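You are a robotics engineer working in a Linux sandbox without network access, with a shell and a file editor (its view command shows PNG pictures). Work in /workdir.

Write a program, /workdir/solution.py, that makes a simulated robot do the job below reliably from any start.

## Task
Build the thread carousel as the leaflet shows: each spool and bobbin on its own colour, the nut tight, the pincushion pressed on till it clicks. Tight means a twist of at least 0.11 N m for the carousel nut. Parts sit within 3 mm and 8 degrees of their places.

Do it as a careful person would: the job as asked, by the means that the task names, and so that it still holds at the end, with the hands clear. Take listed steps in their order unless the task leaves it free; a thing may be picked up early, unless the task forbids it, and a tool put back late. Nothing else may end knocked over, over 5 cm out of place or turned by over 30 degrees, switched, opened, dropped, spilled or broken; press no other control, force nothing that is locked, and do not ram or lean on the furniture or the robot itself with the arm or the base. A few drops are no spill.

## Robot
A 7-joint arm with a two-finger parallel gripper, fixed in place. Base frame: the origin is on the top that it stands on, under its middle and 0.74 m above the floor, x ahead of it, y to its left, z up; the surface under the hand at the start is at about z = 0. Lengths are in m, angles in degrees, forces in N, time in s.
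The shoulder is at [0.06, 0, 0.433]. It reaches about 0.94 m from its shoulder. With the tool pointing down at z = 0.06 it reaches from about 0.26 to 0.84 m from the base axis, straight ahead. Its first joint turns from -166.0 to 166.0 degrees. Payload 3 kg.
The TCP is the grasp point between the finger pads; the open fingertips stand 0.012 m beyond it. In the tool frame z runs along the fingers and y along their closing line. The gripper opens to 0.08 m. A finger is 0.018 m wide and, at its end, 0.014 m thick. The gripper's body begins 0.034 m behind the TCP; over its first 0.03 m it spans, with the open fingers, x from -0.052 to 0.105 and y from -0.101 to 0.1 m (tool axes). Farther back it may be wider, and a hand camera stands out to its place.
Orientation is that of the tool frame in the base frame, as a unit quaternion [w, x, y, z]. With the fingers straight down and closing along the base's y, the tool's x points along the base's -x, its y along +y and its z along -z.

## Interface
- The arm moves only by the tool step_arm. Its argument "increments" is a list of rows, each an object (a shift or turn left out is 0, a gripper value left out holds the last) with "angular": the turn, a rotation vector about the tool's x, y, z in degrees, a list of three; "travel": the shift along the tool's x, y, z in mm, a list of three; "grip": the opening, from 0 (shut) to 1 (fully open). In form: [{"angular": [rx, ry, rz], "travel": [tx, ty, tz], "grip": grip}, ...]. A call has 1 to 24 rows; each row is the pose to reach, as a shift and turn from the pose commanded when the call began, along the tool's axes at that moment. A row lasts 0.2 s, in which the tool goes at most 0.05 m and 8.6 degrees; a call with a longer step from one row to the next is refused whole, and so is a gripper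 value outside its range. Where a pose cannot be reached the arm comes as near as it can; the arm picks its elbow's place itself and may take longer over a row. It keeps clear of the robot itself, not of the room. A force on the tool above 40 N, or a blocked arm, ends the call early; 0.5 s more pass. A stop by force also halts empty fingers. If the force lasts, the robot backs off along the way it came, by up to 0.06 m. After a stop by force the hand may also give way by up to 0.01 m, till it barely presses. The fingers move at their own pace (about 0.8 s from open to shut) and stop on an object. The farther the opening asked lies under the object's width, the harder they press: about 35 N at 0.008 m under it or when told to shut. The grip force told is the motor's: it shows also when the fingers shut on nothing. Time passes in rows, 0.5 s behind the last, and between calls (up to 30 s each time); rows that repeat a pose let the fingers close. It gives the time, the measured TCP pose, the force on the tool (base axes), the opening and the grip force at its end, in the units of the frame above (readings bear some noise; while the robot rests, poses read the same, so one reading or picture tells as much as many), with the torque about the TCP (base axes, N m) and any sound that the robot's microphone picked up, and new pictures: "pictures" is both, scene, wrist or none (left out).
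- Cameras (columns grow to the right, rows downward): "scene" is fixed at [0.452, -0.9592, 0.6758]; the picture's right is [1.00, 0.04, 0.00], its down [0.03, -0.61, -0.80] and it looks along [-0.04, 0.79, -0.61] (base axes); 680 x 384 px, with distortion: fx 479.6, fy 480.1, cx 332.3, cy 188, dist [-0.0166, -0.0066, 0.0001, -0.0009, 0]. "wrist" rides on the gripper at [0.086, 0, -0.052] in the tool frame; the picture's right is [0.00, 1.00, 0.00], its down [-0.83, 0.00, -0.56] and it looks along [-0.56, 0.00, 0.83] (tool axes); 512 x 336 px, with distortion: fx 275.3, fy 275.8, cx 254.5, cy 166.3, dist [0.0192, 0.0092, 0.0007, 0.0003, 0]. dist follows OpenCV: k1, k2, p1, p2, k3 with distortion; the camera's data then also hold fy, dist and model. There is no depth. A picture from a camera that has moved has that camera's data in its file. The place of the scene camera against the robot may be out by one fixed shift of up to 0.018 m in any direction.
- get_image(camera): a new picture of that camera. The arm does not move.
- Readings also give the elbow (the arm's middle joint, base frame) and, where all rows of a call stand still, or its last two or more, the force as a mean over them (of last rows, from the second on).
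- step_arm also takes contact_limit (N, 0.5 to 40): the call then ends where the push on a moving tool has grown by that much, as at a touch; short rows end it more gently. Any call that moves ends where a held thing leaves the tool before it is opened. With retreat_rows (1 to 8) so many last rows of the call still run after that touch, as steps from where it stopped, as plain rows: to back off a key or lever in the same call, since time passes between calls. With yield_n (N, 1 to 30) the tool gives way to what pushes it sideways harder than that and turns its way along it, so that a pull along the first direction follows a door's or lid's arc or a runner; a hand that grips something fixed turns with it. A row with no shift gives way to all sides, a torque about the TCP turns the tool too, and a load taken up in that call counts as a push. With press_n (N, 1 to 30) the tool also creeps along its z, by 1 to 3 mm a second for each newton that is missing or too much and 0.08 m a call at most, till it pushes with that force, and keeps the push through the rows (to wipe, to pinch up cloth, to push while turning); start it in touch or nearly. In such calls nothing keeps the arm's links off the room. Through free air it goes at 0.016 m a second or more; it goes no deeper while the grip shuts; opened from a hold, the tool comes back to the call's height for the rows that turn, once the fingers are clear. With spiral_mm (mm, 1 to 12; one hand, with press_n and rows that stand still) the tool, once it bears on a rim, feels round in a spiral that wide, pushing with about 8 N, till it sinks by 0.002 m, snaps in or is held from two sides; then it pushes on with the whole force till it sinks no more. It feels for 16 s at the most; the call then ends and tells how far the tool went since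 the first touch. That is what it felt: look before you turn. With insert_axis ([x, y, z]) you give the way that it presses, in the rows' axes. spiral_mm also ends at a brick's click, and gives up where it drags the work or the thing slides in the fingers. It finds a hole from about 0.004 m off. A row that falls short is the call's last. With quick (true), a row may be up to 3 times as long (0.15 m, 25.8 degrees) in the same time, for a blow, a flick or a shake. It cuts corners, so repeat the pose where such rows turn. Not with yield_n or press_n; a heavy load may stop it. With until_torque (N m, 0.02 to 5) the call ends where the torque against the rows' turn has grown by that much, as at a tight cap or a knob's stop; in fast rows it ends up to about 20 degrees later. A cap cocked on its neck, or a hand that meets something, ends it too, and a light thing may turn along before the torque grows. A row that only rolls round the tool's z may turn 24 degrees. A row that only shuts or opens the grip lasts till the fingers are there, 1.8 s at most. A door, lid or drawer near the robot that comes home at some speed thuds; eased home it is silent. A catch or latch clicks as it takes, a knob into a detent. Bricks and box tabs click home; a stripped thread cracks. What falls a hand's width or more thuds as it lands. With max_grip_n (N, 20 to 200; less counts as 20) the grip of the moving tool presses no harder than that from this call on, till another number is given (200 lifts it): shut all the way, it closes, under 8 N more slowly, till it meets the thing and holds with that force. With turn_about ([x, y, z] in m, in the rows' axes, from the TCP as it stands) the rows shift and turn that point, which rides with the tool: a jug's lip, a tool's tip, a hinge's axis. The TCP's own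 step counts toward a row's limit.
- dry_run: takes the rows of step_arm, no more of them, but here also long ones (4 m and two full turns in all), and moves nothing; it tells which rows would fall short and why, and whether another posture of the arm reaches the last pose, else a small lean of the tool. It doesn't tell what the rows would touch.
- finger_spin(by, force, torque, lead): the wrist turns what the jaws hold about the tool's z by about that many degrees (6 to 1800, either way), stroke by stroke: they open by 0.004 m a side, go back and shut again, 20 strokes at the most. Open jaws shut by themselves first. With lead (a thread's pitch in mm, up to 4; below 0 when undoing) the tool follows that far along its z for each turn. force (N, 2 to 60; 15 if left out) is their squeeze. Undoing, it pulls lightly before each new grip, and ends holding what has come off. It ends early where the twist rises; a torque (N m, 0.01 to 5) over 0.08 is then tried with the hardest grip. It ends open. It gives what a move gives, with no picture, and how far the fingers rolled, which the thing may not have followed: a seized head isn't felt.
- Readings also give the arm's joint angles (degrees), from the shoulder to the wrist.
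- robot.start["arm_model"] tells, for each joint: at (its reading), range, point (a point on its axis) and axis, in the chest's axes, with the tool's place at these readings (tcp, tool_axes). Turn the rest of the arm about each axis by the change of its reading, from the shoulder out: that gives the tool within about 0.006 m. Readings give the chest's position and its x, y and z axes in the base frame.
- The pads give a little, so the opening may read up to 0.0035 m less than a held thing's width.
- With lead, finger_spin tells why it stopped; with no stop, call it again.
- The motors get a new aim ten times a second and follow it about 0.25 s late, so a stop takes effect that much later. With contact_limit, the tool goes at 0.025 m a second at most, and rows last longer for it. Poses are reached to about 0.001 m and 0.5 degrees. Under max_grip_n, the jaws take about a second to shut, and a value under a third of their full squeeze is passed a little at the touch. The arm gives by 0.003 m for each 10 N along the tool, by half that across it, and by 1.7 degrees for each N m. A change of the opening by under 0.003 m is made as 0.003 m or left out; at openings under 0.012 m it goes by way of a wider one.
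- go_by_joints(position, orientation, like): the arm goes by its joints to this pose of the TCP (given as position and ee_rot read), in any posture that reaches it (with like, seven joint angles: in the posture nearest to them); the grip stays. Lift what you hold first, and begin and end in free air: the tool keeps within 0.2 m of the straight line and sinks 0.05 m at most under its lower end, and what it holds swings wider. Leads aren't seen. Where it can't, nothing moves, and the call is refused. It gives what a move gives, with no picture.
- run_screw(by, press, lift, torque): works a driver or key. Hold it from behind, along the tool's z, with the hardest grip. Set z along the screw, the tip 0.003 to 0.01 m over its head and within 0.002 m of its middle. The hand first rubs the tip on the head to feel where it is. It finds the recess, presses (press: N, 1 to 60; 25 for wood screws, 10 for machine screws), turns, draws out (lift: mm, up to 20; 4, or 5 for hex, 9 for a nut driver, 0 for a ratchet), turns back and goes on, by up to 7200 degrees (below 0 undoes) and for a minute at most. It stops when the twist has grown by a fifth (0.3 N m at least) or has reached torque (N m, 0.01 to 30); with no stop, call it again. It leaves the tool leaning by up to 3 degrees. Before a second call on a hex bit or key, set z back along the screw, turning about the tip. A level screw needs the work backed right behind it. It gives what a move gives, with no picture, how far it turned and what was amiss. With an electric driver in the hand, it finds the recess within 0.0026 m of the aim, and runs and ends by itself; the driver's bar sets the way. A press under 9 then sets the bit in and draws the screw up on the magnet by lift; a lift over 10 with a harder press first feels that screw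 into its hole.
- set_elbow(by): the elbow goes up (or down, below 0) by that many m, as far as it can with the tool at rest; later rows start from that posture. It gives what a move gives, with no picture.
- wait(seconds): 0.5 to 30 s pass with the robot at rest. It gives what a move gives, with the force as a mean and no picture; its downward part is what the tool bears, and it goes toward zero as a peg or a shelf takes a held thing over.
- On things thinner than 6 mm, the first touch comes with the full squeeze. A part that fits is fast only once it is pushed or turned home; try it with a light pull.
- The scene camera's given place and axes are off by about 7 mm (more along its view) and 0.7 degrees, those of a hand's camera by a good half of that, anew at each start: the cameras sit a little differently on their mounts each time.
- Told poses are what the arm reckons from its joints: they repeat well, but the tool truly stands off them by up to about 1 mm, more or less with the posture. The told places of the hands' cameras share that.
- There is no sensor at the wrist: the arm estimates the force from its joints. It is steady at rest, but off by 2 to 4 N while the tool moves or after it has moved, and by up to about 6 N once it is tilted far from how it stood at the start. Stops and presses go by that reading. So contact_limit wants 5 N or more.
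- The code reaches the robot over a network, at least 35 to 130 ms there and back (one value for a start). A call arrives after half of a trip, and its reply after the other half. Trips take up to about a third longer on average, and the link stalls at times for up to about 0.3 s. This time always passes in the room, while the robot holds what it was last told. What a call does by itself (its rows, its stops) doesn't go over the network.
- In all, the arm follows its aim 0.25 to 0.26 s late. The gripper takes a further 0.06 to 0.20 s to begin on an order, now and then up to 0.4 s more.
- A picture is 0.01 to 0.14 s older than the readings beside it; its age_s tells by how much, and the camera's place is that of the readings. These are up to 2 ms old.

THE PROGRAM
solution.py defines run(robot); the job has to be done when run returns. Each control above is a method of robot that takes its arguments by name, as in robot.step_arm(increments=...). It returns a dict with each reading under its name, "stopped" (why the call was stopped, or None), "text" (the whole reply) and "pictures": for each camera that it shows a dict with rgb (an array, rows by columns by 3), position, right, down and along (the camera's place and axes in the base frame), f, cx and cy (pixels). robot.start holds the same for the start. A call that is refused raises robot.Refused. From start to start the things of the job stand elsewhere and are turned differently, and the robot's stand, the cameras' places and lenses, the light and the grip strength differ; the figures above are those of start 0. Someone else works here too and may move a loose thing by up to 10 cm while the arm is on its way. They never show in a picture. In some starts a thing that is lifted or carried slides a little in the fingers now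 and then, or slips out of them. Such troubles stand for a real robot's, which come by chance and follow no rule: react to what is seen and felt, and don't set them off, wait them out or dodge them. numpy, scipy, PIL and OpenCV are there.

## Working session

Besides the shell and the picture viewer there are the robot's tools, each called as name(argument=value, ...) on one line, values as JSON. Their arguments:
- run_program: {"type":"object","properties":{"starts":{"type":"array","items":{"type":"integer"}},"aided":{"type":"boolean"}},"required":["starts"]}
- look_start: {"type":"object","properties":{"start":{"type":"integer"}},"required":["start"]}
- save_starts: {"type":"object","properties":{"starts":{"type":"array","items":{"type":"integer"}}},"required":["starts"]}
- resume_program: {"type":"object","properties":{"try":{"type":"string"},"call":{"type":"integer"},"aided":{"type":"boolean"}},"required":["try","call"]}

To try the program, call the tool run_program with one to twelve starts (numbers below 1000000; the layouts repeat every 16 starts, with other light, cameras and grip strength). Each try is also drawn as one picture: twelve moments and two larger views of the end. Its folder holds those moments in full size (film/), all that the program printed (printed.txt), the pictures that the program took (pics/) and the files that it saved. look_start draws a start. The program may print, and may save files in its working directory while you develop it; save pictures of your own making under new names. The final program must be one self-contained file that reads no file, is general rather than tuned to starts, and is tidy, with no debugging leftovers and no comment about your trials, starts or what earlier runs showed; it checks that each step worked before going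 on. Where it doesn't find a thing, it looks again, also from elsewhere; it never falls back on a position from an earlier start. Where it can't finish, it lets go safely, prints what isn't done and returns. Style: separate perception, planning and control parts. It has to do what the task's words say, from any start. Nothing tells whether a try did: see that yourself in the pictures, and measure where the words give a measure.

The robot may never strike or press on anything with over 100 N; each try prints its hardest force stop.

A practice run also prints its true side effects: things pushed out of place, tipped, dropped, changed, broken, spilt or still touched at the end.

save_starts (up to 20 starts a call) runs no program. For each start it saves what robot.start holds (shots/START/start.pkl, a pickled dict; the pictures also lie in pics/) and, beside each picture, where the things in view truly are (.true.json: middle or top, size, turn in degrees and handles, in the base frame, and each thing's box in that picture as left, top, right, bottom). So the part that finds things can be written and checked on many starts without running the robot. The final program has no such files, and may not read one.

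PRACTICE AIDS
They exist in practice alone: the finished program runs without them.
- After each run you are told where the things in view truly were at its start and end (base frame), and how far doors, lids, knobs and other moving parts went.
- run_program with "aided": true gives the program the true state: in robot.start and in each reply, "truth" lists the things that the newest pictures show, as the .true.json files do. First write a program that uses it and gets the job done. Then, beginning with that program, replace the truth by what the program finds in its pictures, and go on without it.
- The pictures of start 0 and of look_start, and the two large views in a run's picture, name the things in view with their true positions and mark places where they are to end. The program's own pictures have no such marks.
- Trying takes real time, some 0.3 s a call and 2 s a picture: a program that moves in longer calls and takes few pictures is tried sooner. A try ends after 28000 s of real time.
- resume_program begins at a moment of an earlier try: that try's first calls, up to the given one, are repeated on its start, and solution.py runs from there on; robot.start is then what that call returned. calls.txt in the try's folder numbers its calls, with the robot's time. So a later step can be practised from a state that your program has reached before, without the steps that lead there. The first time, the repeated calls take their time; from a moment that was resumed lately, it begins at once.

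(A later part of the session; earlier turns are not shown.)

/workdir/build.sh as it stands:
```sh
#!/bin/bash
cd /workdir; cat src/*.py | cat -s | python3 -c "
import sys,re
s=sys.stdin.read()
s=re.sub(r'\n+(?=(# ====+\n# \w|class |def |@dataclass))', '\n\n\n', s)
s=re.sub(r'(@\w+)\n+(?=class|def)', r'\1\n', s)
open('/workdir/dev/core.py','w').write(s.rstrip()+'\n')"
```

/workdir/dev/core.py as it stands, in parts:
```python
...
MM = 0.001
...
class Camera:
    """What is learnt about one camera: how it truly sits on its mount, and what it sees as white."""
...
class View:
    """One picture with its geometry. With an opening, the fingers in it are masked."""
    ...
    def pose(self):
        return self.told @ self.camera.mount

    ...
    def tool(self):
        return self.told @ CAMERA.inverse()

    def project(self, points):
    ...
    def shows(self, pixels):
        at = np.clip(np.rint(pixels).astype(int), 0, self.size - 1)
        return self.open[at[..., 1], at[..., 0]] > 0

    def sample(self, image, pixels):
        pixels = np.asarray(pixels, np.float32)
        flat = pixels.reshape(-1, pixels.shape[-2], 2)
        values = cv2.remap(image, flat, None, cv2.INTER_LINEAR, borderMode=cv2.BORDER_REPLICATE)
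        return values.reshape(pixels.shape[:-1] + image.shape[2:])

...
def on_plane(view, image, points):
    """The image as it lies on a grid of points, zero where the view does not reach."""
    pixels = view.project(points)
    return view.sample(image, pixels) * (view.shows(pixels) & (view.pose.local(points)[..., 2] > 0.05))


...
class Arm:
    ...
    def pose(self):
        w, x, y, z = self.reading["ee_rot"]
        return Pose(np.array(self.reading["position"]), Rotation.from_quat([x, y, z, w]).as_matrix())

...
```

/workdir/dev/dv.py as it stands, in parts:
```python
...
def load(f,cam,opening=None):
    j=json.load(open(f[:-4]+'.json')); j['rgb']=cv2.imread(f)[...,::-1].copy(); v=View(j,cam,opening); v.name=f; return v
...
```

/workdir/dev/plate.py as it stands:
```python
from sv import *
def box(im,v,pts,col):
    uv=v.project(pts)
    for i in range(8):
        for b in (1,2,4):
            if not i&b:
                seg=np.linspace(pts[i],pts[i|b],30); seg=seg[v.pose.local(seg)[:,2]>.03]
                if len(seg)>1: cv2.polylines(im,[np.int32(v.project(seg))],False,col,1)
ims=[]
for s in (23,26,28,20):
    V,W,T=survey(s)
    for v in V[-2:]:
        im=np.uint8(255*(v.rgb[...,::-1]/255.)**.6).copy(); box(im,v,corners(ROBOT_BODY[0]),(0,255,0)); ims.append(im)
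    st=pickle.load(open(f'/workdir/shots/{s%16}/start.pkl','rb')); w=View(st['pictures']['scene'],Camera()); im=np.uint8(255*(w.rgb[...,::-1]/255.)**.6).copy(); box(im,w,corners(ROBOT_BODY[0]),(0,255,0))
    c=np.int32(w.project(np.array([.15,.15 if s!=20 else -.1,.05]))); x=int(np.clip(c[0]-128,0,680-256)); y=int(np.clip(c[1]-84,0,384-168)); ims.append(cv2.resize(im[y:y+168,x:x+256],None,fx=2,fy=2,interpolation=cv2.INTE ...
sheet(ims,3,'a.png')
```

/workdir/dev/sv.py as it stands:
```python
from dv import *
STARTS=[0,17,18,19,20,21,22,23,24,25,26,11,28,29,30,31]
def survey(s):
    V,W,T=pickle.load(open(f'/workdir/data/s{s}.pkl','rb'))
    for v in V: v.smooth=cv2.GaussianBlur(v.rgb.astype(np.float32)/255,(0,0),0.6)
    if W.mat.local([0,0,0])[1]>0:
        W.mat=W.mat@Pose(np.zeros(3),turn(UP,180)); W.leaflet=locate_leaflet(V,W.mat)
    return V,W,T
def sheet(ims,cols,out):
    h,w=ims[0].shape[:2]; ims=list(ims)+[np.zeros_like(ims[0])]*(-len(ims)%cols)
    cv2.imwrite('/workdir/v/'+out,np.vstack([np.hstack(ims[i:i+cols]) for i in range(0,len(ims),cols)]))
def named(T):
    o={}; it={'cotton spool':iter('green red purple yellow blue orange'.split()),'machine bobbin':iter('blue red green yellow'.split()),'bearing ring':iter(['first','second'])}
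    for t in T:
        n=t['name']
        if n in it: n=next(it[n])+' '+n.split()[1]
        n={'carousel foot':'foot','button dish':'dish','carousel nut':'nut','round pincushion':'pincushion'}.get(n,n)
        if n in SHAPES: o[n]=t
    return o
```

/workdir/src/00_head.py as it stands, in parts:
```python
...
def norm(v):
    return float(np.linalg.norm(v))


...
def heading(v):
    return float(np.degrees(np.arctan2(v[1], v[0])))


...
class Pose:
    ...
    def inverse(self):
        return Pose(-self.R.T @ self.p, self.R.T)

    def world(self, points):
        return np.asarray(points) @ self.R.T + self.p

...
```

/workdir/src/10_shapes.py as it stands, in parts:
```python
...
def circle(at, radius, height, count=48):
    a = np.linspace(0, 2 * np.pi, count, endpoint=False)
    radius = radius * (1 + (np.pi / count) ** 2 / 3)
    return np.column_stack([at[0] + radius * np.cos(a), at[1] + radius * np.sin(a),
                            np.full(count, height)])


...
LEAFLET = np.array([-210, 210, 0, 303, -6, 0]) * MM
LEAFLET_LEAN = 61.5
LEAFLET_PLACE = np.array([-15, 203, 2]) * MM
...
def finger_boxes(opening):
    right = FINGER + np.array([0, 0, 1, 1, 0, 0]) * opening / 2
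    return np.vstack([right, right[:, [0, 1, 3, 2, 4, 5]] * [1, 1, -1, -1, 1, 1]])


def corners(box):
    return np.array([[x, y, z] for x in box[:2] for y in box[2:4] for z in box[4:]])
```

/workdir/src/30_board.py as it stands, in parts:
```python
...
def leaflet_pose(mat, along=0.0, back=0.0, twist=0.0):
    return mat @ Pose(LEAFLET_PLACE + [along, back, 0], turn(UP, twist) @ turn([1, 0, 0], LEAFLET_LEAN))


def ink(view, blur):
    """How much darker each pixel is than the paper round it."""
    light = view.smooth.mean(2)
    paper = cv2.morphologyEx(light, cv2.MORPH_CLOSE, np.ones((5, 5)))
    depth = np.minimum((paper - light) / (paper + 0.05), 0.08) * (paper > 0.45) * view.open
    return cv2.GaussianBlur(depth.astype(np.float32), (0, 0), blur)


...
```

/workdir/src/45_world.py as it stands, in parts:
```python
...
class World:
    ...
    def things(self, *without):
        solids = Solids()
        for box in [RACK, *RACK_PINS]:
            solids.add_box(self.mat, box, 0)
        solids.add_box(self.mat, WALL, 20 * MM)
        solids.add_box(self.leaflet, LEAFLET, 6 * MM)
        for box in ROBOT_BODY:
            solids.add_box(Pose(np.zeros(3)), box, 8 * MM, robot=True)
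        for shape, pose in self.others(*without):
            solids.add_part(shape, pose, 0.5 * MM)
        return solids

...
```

View /workdir/v/a.png

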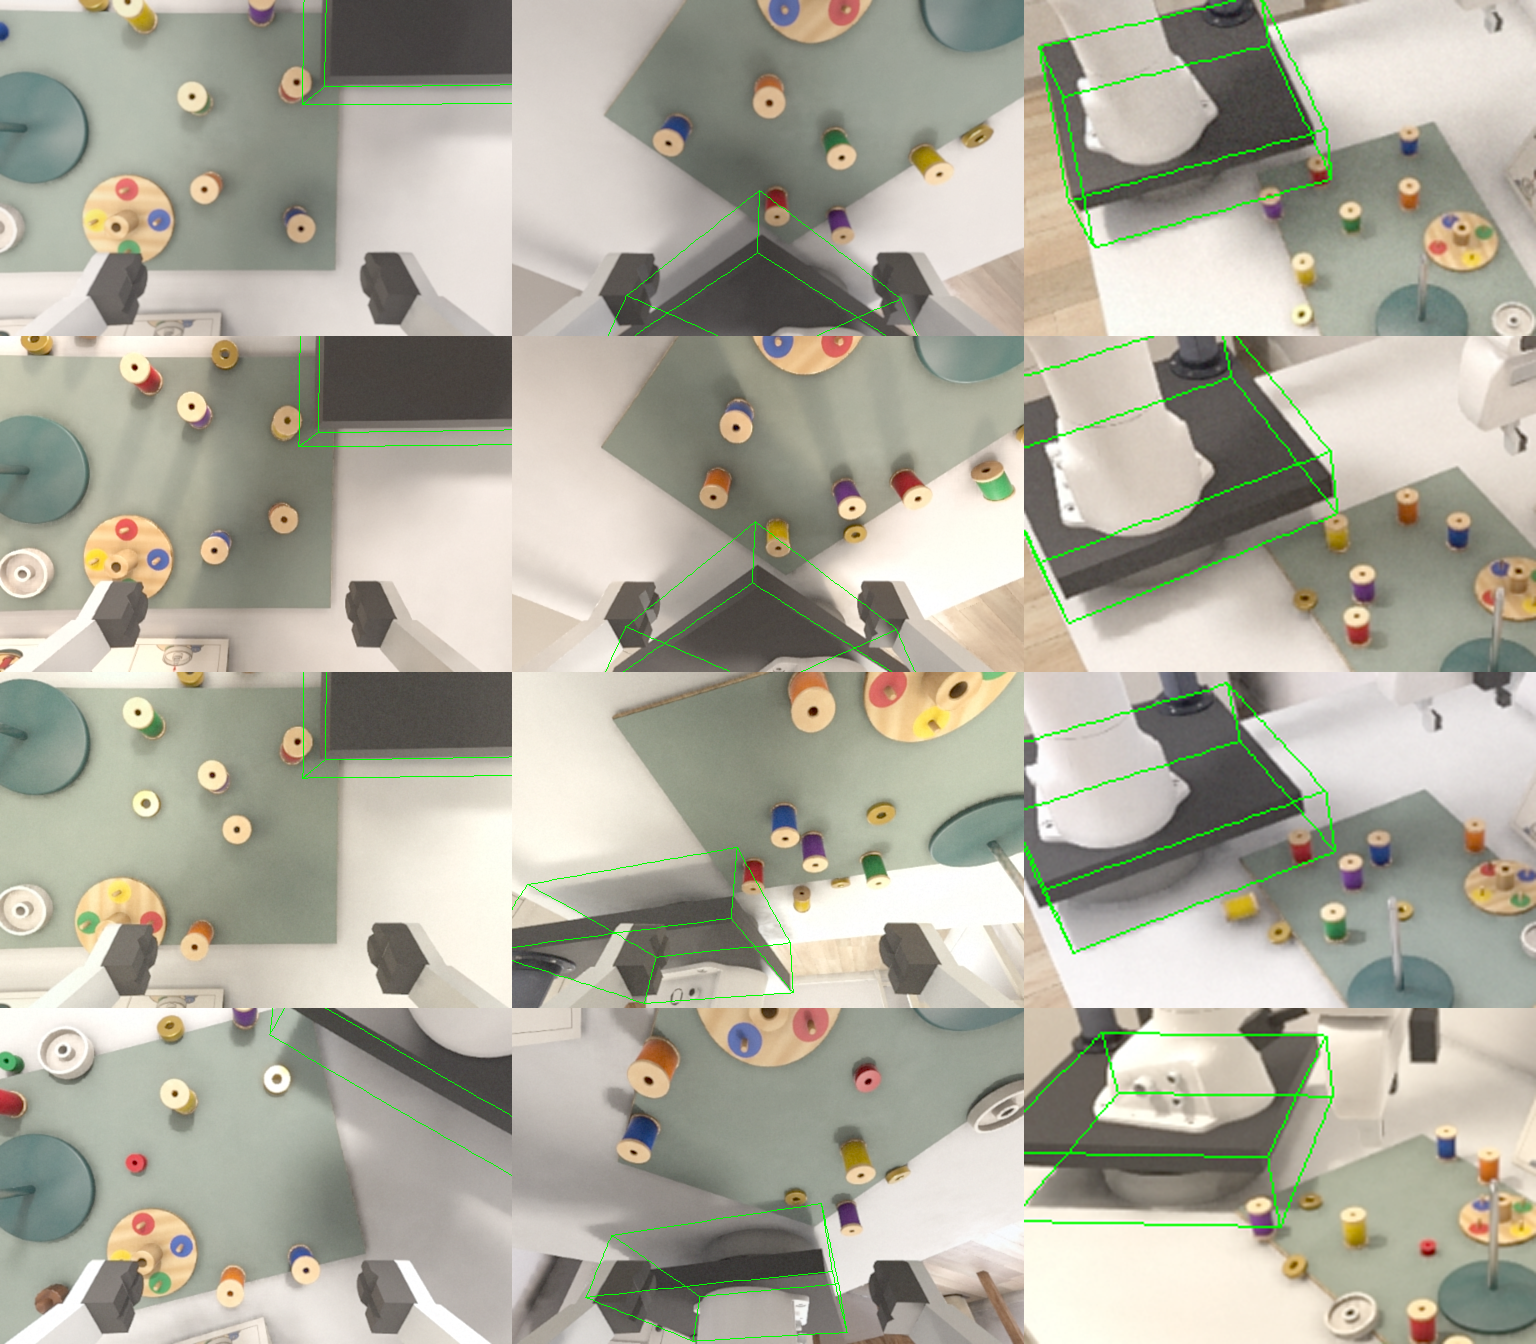

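```bash
cd /workdir/dev; cat > plate2.py <<'E'
from plate import *
from scipy.optimize import differential_evolution
def edges(b):
    x1,y0,y1,z0,z1=b; t=np.linspace(0,1,25)[:,None]; E=[]
    for z in (z0,z1):
        E+=[np.array([x1,y0,z])+t*[0,y1-y0,0],np.array([x1,y1,z])-t*[.15,0,0],np.array([x1,y0,z])-t*[.15,0,0]]
    return E
ims=[]
for s in (23,26,28,20,22,19,11,31,0):
    V,W,T=survey(s); V=[v for v in V if v.shows(v.project(np.vstack(edges([.135,-.13,.21,.06,.1])))).mean()>.1]
    G=[]
    for v in V:
        l=np.log(cv2.GaussianBlur(v.smooth.mean(2),(0,0),1.)+.03); g=np.hypot(cv2.Sobel(l,5,1,0),cv2.Sobel(l,5,0,1))/8; G.append(np.sqrt(g)*(cv2.erode(l,np.ones((7,7)))<np.log(.3))*cv2.erode(v.open,np.ones((7,7),np.uint8)))
    def f(b):
        E=np.array(edges(b)); t=0
        for v,g in zip(V,G):
            e=v.pose.p; fx,fl,fr=e[0]>b[0],e[1]>b[2],e[1]<b[1]; m=np.array([fx,fl,fr,1,1,1])
            t-=(on_plane(v,g.astype(np.float32),E).mean(1)*m).sum()
        return t
    r=differential_evolution(f,[(.11,.16),(-.16,-.1),(.18,.24),(.04,.08),(.085,.115)],seed=0,maxiter=40,popsize=12); print(s,len(V),(r.x*1e3).round(1),round(r.fun,2)); b=r.x
    if s in (23,28,20,11):
      for v in V[-2:]:
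        im=np.uint8(255*(v.rgb[...,::-1]/255.)**.6).copy(); box(im,v,corners([-.2,*b]),(0,255,0)); ims.append(cv2.resize(im,None,fx=.7,fy=.7,interpolation=cv2.INTER_AREA))
sheet(ims,4,'a.png')
E
python3 plate2.py
```

```text
23 3 [ 145.1 -106.1  215.7   68.    99.7] -2.56
26 4 [ 146.1 -102.5  215.1   67.4  100.8] -3.0
28 3 [ 146.2 -101.7  216.2   68.   101.3] -2.37
20 3 [ 145.  -129.3  180.2   67.1   99.8] -2.79
22 3 [ 146.3 -103.   215.9   69.5  102.1] -2.14
19 2 [ 146.2 -138.8  212.5   69.   101.6] -1.66
11 3 [ 146.  -112.8  215.7   67.8  100.8] -2.33
31 3 [ 147.  -102.3  214.6   68.6  101.3] -2.45
0 3 [ 145.7 -133.9  215.    68.8  101.2] -1.91
```

View /workdir/v/a.png

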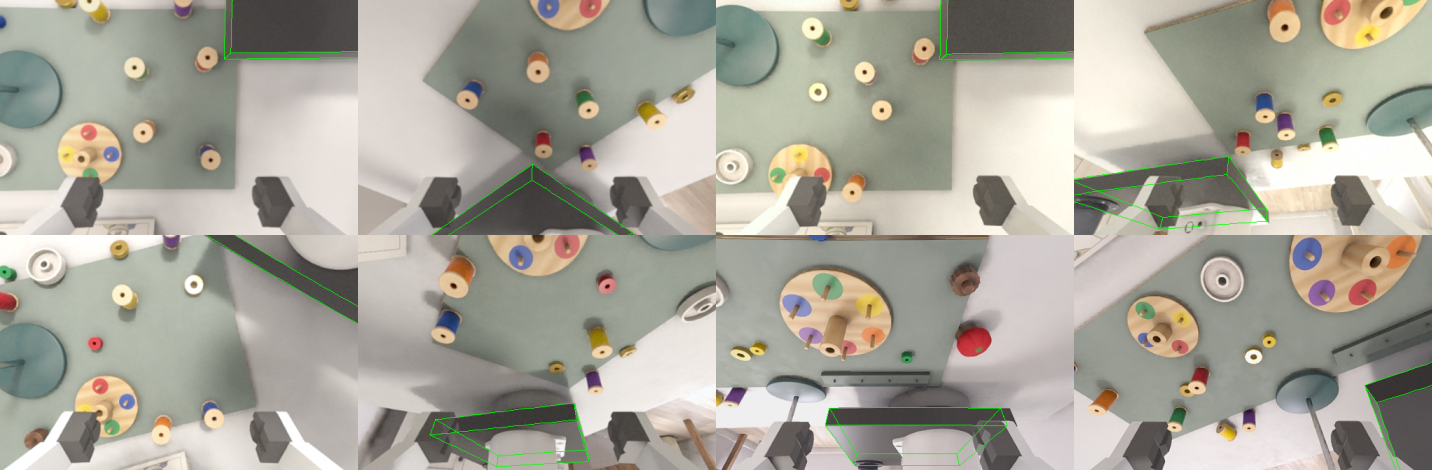

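```bash
cd /workdir; sed -i 's/^ROBOT_BODY = .*/ROBOT_BODY = np.array([[-200, 146, -132, 216, 67, 101], [-110, 145, -95, 95, 100, 520],\n                       [-115, 115, -115, 115, 0, 67]]) * MM/' src/10_shapes.py; sed -i 's/box, 8 \* MM, robot=True/box, 2 * MM, robot=True/' src/45_world.py; ./build.sh; cd dev; sed -i '/^ims=\[\]/,$d' plate.py; cat > leaf.py <<'E'
from plate import *
ims=[]
for s in (29,31,19,22,21,24):
    V,W,T=survey(s); L=W.leaflet; pts=L.world(np.array([[x,y,0] for x in np.linspace(-.2,.2,9) for y in (0,.05,.1)]))
    vs=sorted(V,key=lambda v:-v.shows(v.project(pts)).mean()/norm(v.pose.p-L.p))[:2]
    for v in vs:
        im=v.rgb[...,::-1].copy(); box(im,v,L.world(corners(LEAFLET)),(0,255,0))
        for y in (10,97,184,271):
            for p in v.project(L.world(np.array([[x,y,0] for x in range(-200,201,100)])*MM)): cv2.circle(im,tuple(np.int32(p).tolist()),2,(255,0,0),-1)
        ims.append(im)
sheet(ims,3,'a.png')
E
python3 leaf.py
```

```text
(no output)
```

View /workdir/v/a.png

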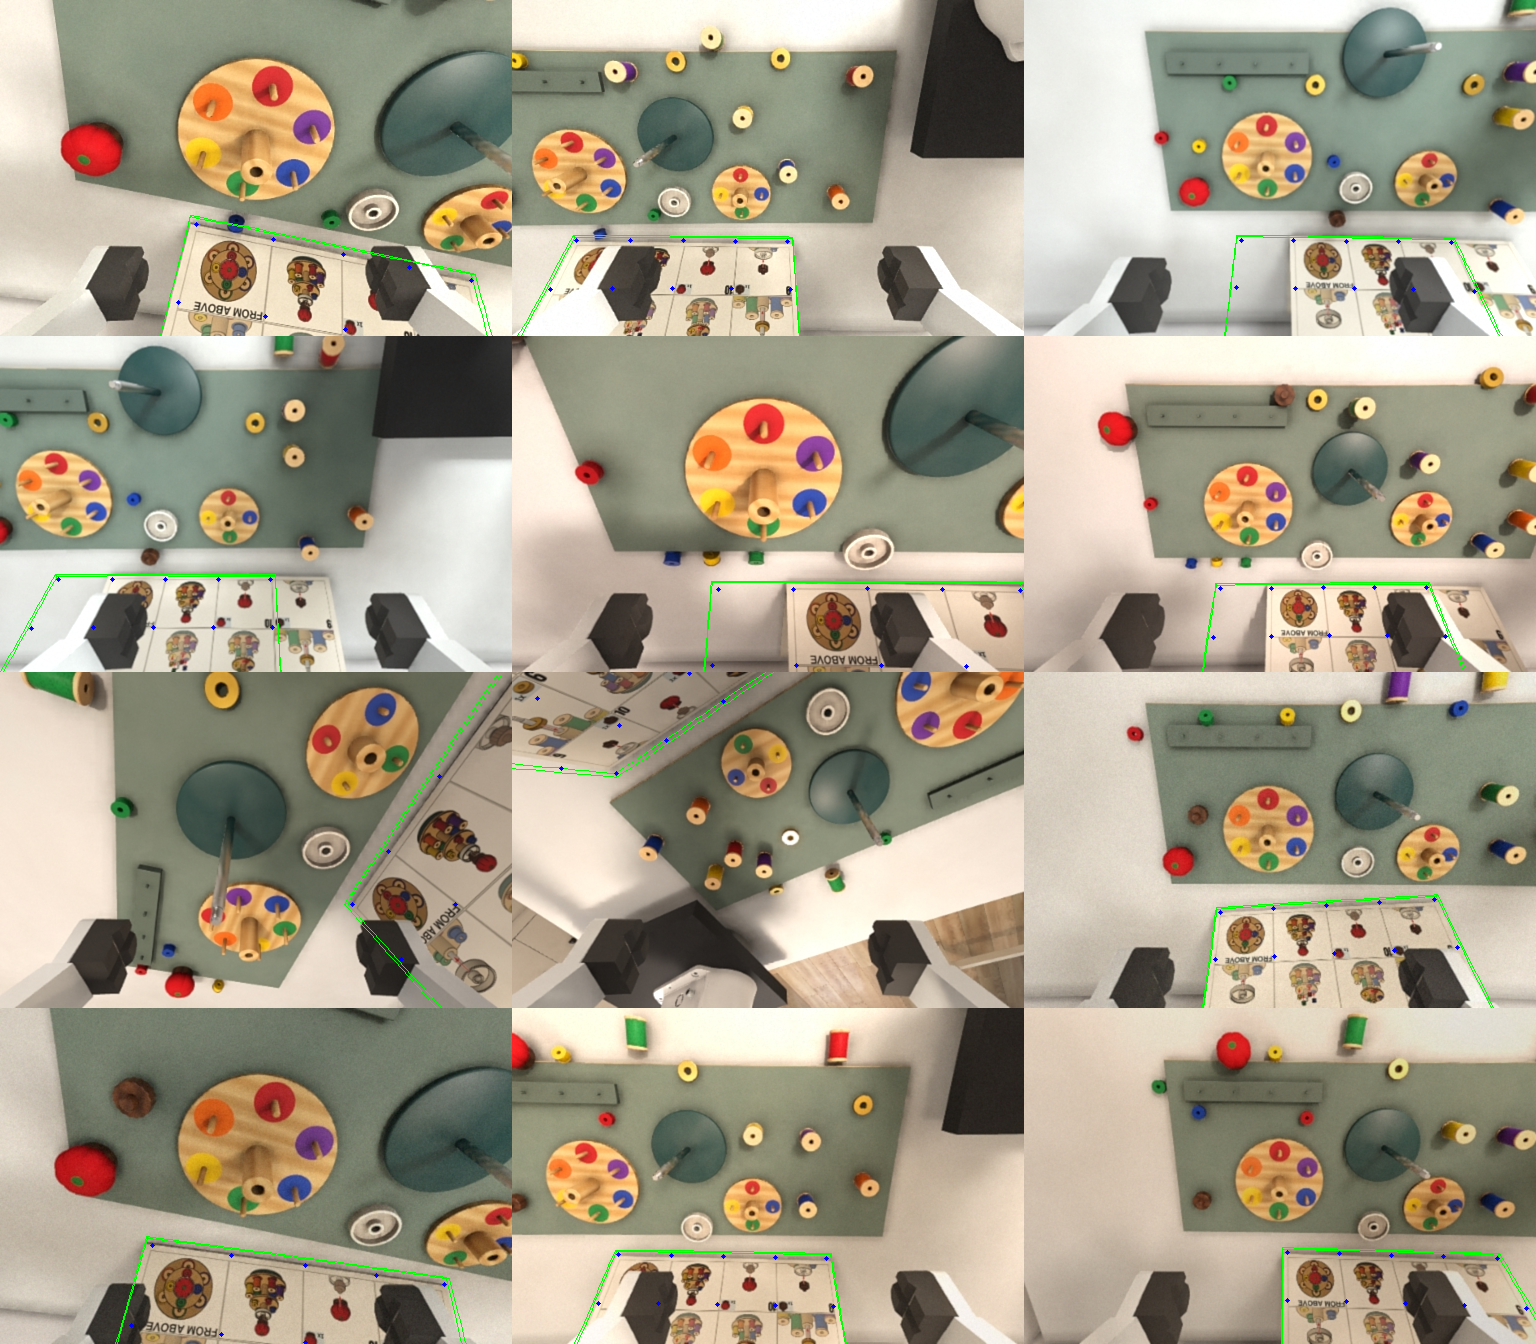

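```bash
cd /workdir/dev; cat > leaf2.py <<'E'
from plate import *
x,y=np.meshgrid(np.arange(-.26,.26,.001),np.arange(.33,-.04,-.001)); G=np.dstack([x,y,0*x])
ims=[]
for s in (0,22,29,18):
    V,W,T=survey(s); L=W.leaflet; st=pickle.load(open(f'/workdir/shots/{s%16}/start.pkl','rb')); w=View(st['pictures']['scene'],Camera())
    vs=sorted(V,key=lambda v:-v.shows(v.project(L.world(G[::10,::10]))).mean())[:2]
    for v in [w]+vs:
        im=np.uint8(v.sample(v.rgb[...,::-1].copy(),v.project(L.world(G)))*v.shows(v.project(L.world(G)))[...,None])
        for yy in (10,97,184,271):
            for xx in range(-200,201,100): cv2.circle(im,(xx+260,330-yy),2,(255,0,0),-1)
        cv2.rectangle(im,(50,27),(470,330),(0,255,0)); ims.append(im)
sheet(ims,3,'a.png')
E
python3 leaf2.py
```

```text
(no output)
```

View /workdir/v/a.png

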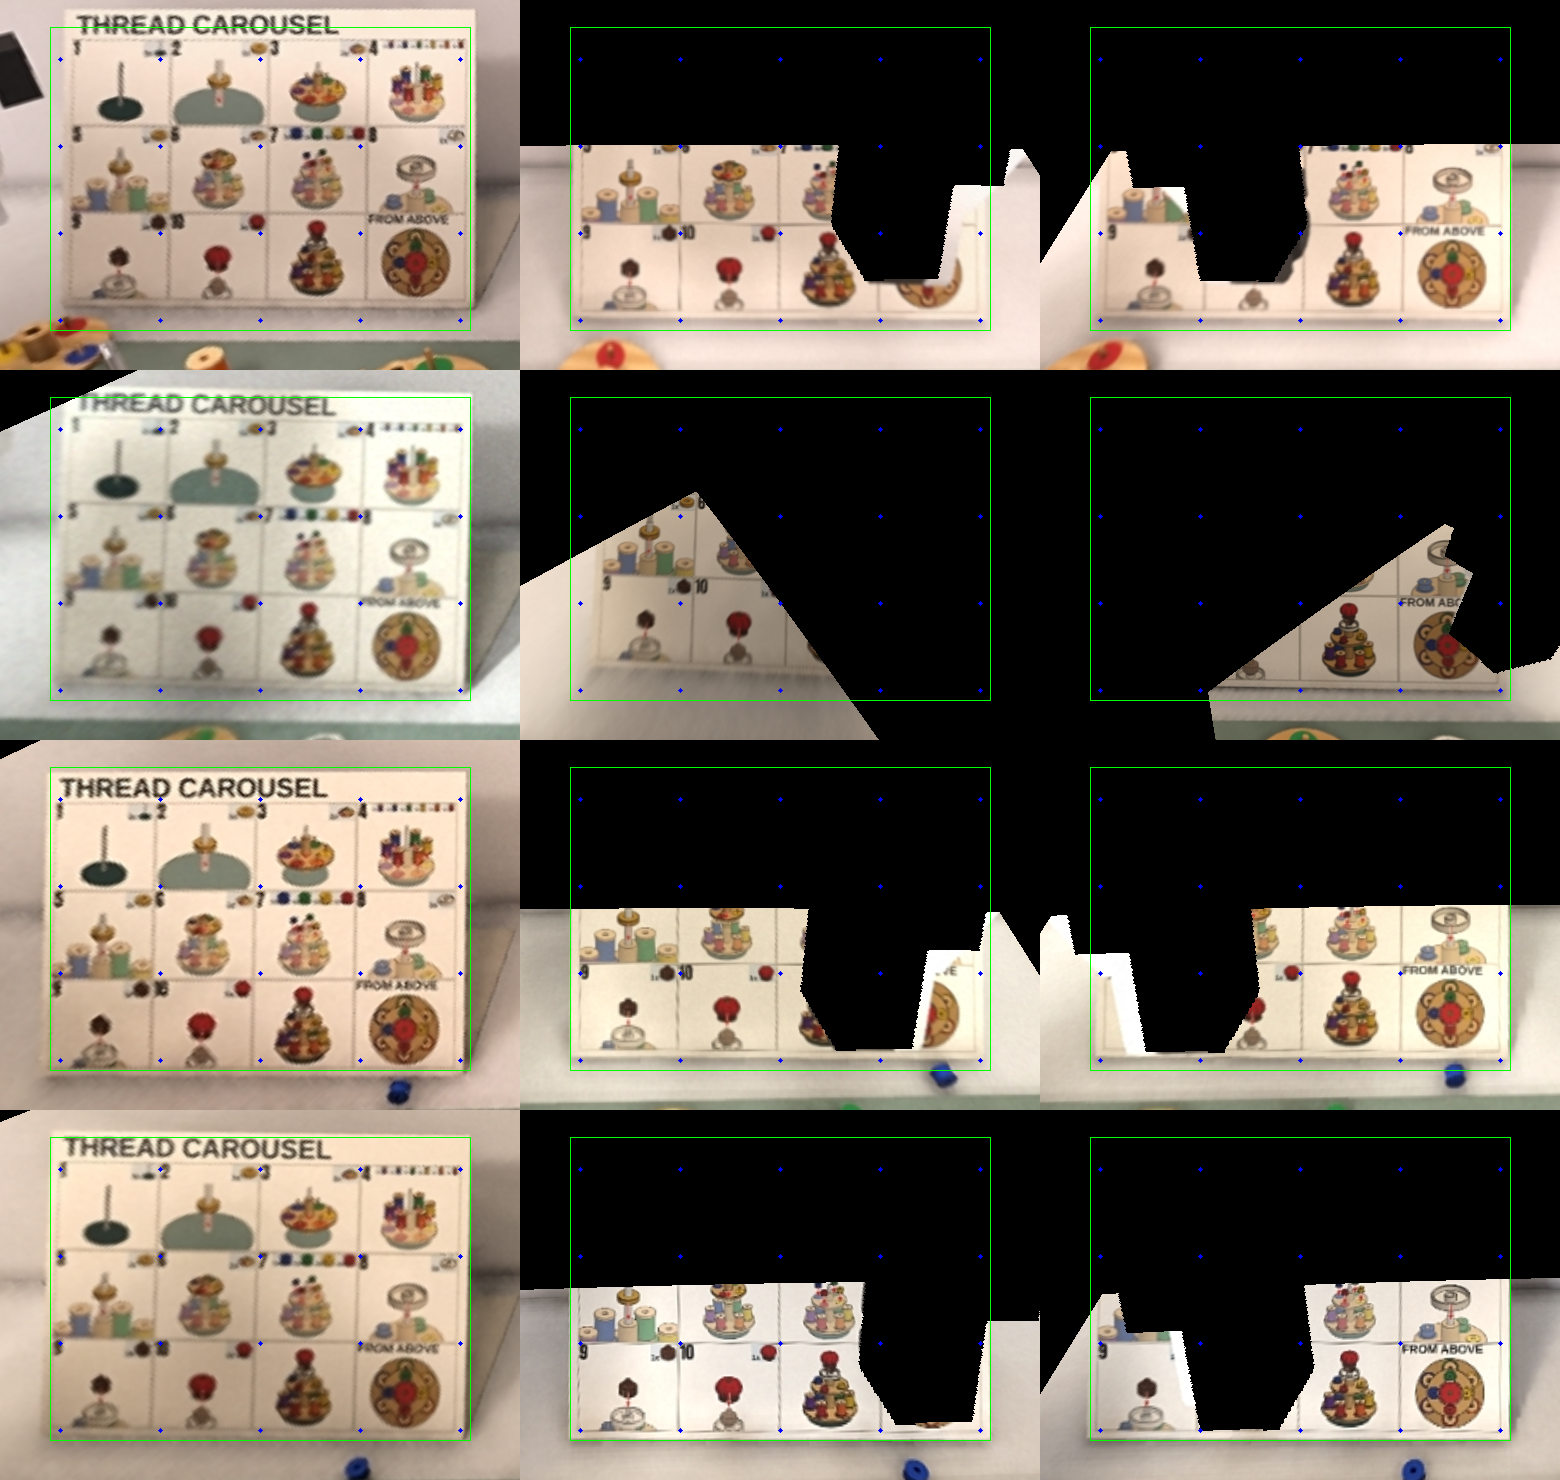

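```bash
cd /workdir; python3 - <<'E'
s=open('src/30_board.py').read()
a=s.index('def ink(')
s=s[:a]+'''def ink(view, width, blur):
    """How much darker each pixel is than the paper within about this many pixels."""
    light = view.smooth.min(2)
    paper = cv2.morphologyEx(light, cv2.MORPH_CLOSE, np.ones((width, width)))
    depth = np.minimum((paper - light) / (paper + 0.05), 0.08 if width < 10 else 0.6) * view.open
    return cv2.GaussianBlur(depth.astype(np.float32), (0, 0), blur)


def locate_leaflet(views, mat):
    """Matches the darkest drawings on the sheet, then the grid that frames its twelve panels."""
    x, y = (c.ravel() for c in np.meshgrid(np.arange(-195, 200, 10), np.arange(15, 270, 10)))
    drawn = np.max([np.clip(0.5 + (r - np.hypot(x - u, y - v)) / 10, 0, 1) for u, v, r in DRAWINGS], axis=0)
    drawings = (np.column_stack([x, y, 0 * x]) * MM, drawn - 1.3 * drawn.mean())
    lines = [(x, y, 1, 0) for x in range(-200, 201, 100) for y in range(20, 270, 14)]
    lines += [(x, y, 0, 1) for x in range(-190, 200, 20) for y in (10, 97, 184, 271)]
    on, across = (np.pad(np.array(lines)[:, k:k + 2], ((0, 0), (0, 1))) for k in (0, 2))
    grid = (np.vstack([on, on + 4 * across, on - 4 * across]) * MM, np.repeat([1, -0.5, -0.5], len(on)))
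    best = np.zeros(3)
    for (probes, weights), width, blur, spans, counts in (
            (drawings, 61, 2.0, (0.16, 0.05, 8), (33, 11, 5)), (drawings, 61, 1.0, (0.009, 0.009, 3), (7, 7, 7)),
            (grid, 5, 0.8, (0.004, 0.004, 1), (7, 7, 5))):
        images = [ink(view, width, blur) for view in views]
        along, back, twists = (middle + span * np.linspace(-1, 1, count)
                               for middle, span, count in zip(best, spans, counts))
        shifts = np.array([(a, b) for a in along for b in back])
        found = []
        for twist in twists:
            points = leaflet_pose(mat, twist=twist).world(probes) + (shifts @ mat.R[:, :2].T)[:, None]
            merit = sum(on_plane(view, image, points) for view, image in zip(views, images)) @ weights
            found.append((merit.max(), *shifts[merit.argmax()], twist))
        best = np.array(max(found)[1:])
    return leaflet_pose(mat, *best)
'''
open('src/30_board.py','w').write(s)
s=open('src/10_shapes.py').read()
s=s.replace('''LEAFLET_LEAN =''','''# Its darkest drawings, as discs (x, y, radius) in mm.
DRAWINGS = [(-151, 52, 8), (-51, 50, 12), (50, 79, 8), (50, 35, 23), (150, 47, 35), (-110, 88, 6),
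            (-13, 88, 6), (-171, 112, 10), (-133, 112, 10), (-51, 132, 21), (50, 123, 18),
            (-151, 207, 15), (-51, 205, 20), (50, 220, 22), (150, 220, 24)]
LEAFLET_LEAN =''')
open('src/10_shapes.py','w').write(s)
E
./build.sh; cd dev; cat > leaf3.py <<'E'
from plate import *
x,y=np.meshgrid(np.arange(-.23,.23,.0012),np.arange(.2,-.03,-.0012)); G=np.dstack([x,y,0*x])
ims=[]
for s in STARTS:
    V,W,T=survey(s); t=time.time(); L=W.leaflet=locate_leaflet(V,W.mat); t=time.time()-t; st=pickle.load(open(f'/workdir/shots/{s%16}/start.pkl','rb')); w=View(st['pictures']['scene'],Camera())
    d=lambda L:(lambda l:'%s %.1f'%((l.p*1e3).round(),heading(l.R[:,0])))(W.mat.inverse()@L)
    print(s,d(L),'first2',d(locate_leaflet(V[:2],W.mat)),'scene',d(locate_leaflet([w],W.mat)),'%.1fs'%t)
    v=max(V,key=lambda v:v.shows(v.project(L.world(G[::10,::10]))).mean())
    im=np.uint8(v.sample(v.rgb[...,::-1].copy(),v.project(L.world(G)))*v.shows(v.project(L.world(G)))[...,None])
    for yy in (10,97,184):
        for xx in range(-200,201,100): cv2.circle(im,(int((xx+230)/1.2),int((200-yy)/1.2)),2,(255,0,0),-1)
    cv2.rectangle(im,(17,-1),(367,167),(0,255,0)); ims.append(im)
    W2,S=pickle.load(open(f'/workdir/data/d{s}.pkl','rb')); W2.leaflet=L; pickle.dump((W2,S),open(f'/workdir/data/d{s}.pkl','wb'))
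    for v in V: v.smooth=None
    pickle.dump((V,W,T),open(f'/workdir/data/s{s}.pkl','wb'))
sheet(ims,4,'a.png')
ims=[]
for s in (0,18,29):
    V,W,T=survey(s); v=V[9]; im=cv2.resize(v.rgb[...,::-1],None,fx=3,fy=3,interpolation=cv2.INTER_CUBIC); v.f=v.f*3; v.centre=v.centre*3+1
    for b in finger_boxes(.08): box(im,v,v.tool.world(corners(b)),(0,255,0))
    ims.append(im[690:])
sheet(ims,1,'b.png')
E
python3 leaf3.py
```

```text
0 [-35. 202.   2.] -0.5 first2 [-36. 203.   2.] -1.0 scene [-42. 224.   2.] -0.0 2.3s
17 [ 41. 180.   2.] -2.0 first2 [ 41. 180.   2.] -2.0 scene [ 39. 176.   2.] -2.0 2.5s
18 [-20. 200.   2.] -1.5 first2 [-21. 200.   2.] -1.5 scene [-25. 204.   2.] -3.0 2.5s
19 [-68. 210.   2.] -1.0 first2 [-68. 210.   2.] -1.0 scene [-74. 212.   2.] -2.0 2.4s
20 [ -1. 205.   2.] 3.0 first2 [ -1. 205.   2.] 2.5 scene [ -2. 206.   2.] 3.0 2.4s
21 [ 61. 199.   2.] 4.0 first2 [ 61. 199.   2.] 3.5 scene [ 66. 218.   2.] 5.0 2.4s
22 [-96. 186.   2.] -0.5 first2 [-170.  144.    2.] -8.0 scene [-105.  186.    2.] -1.5 2.4s
23 [  2. 206.   2.] 0.5 first2 [  2. 207.   2.] 0.5 scene [ -4. 205.   2.] 1.0 2.5s
24 [-49. 200.   2.] -1.5 first2 [-49. 200.   2.] -1.5 scene [-28. 187.   2.] -3.0 2.4s
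25 [-18. 205.   2.] 0.0 first2 [-18. 205.   2.] -0.5 scene [-28. 220.   2.] -1.0 2.3s
26 [ -9. 186.   2.] -1.5 first2 [ -9. 186.   2.] -1.0 scene [ 21. 173.   2.] -3.0 2.4s
11 [ 19. 202.   2.] -2.0 first2 [ 18. 202.   2.] -2.5 scene [-27. 218.   2.] 1.5 2.4s
28 [ -2. 203.   2.] -0.5 first2 [ -2. 203.   2.] -0.5 scene [-10. 190.   2.] 0.0 2.4s
29 [  8. 193.   2.] -1.5 first2 [  7. 193.   2.] -2.0 scene [  5. 174.   2.] -1.5 2.3s
30 [-52. 190.   2.] 5.0 first2 [-52. 190.   2.] 5.0 scene [-64. 196.   2.] 5.5 2.5s
31 [-78. 212.   2.] -1.5 first2 [-78. 212.   2.] -1.0 scene [-93. 214.   2.] -0.0 2.5s
```

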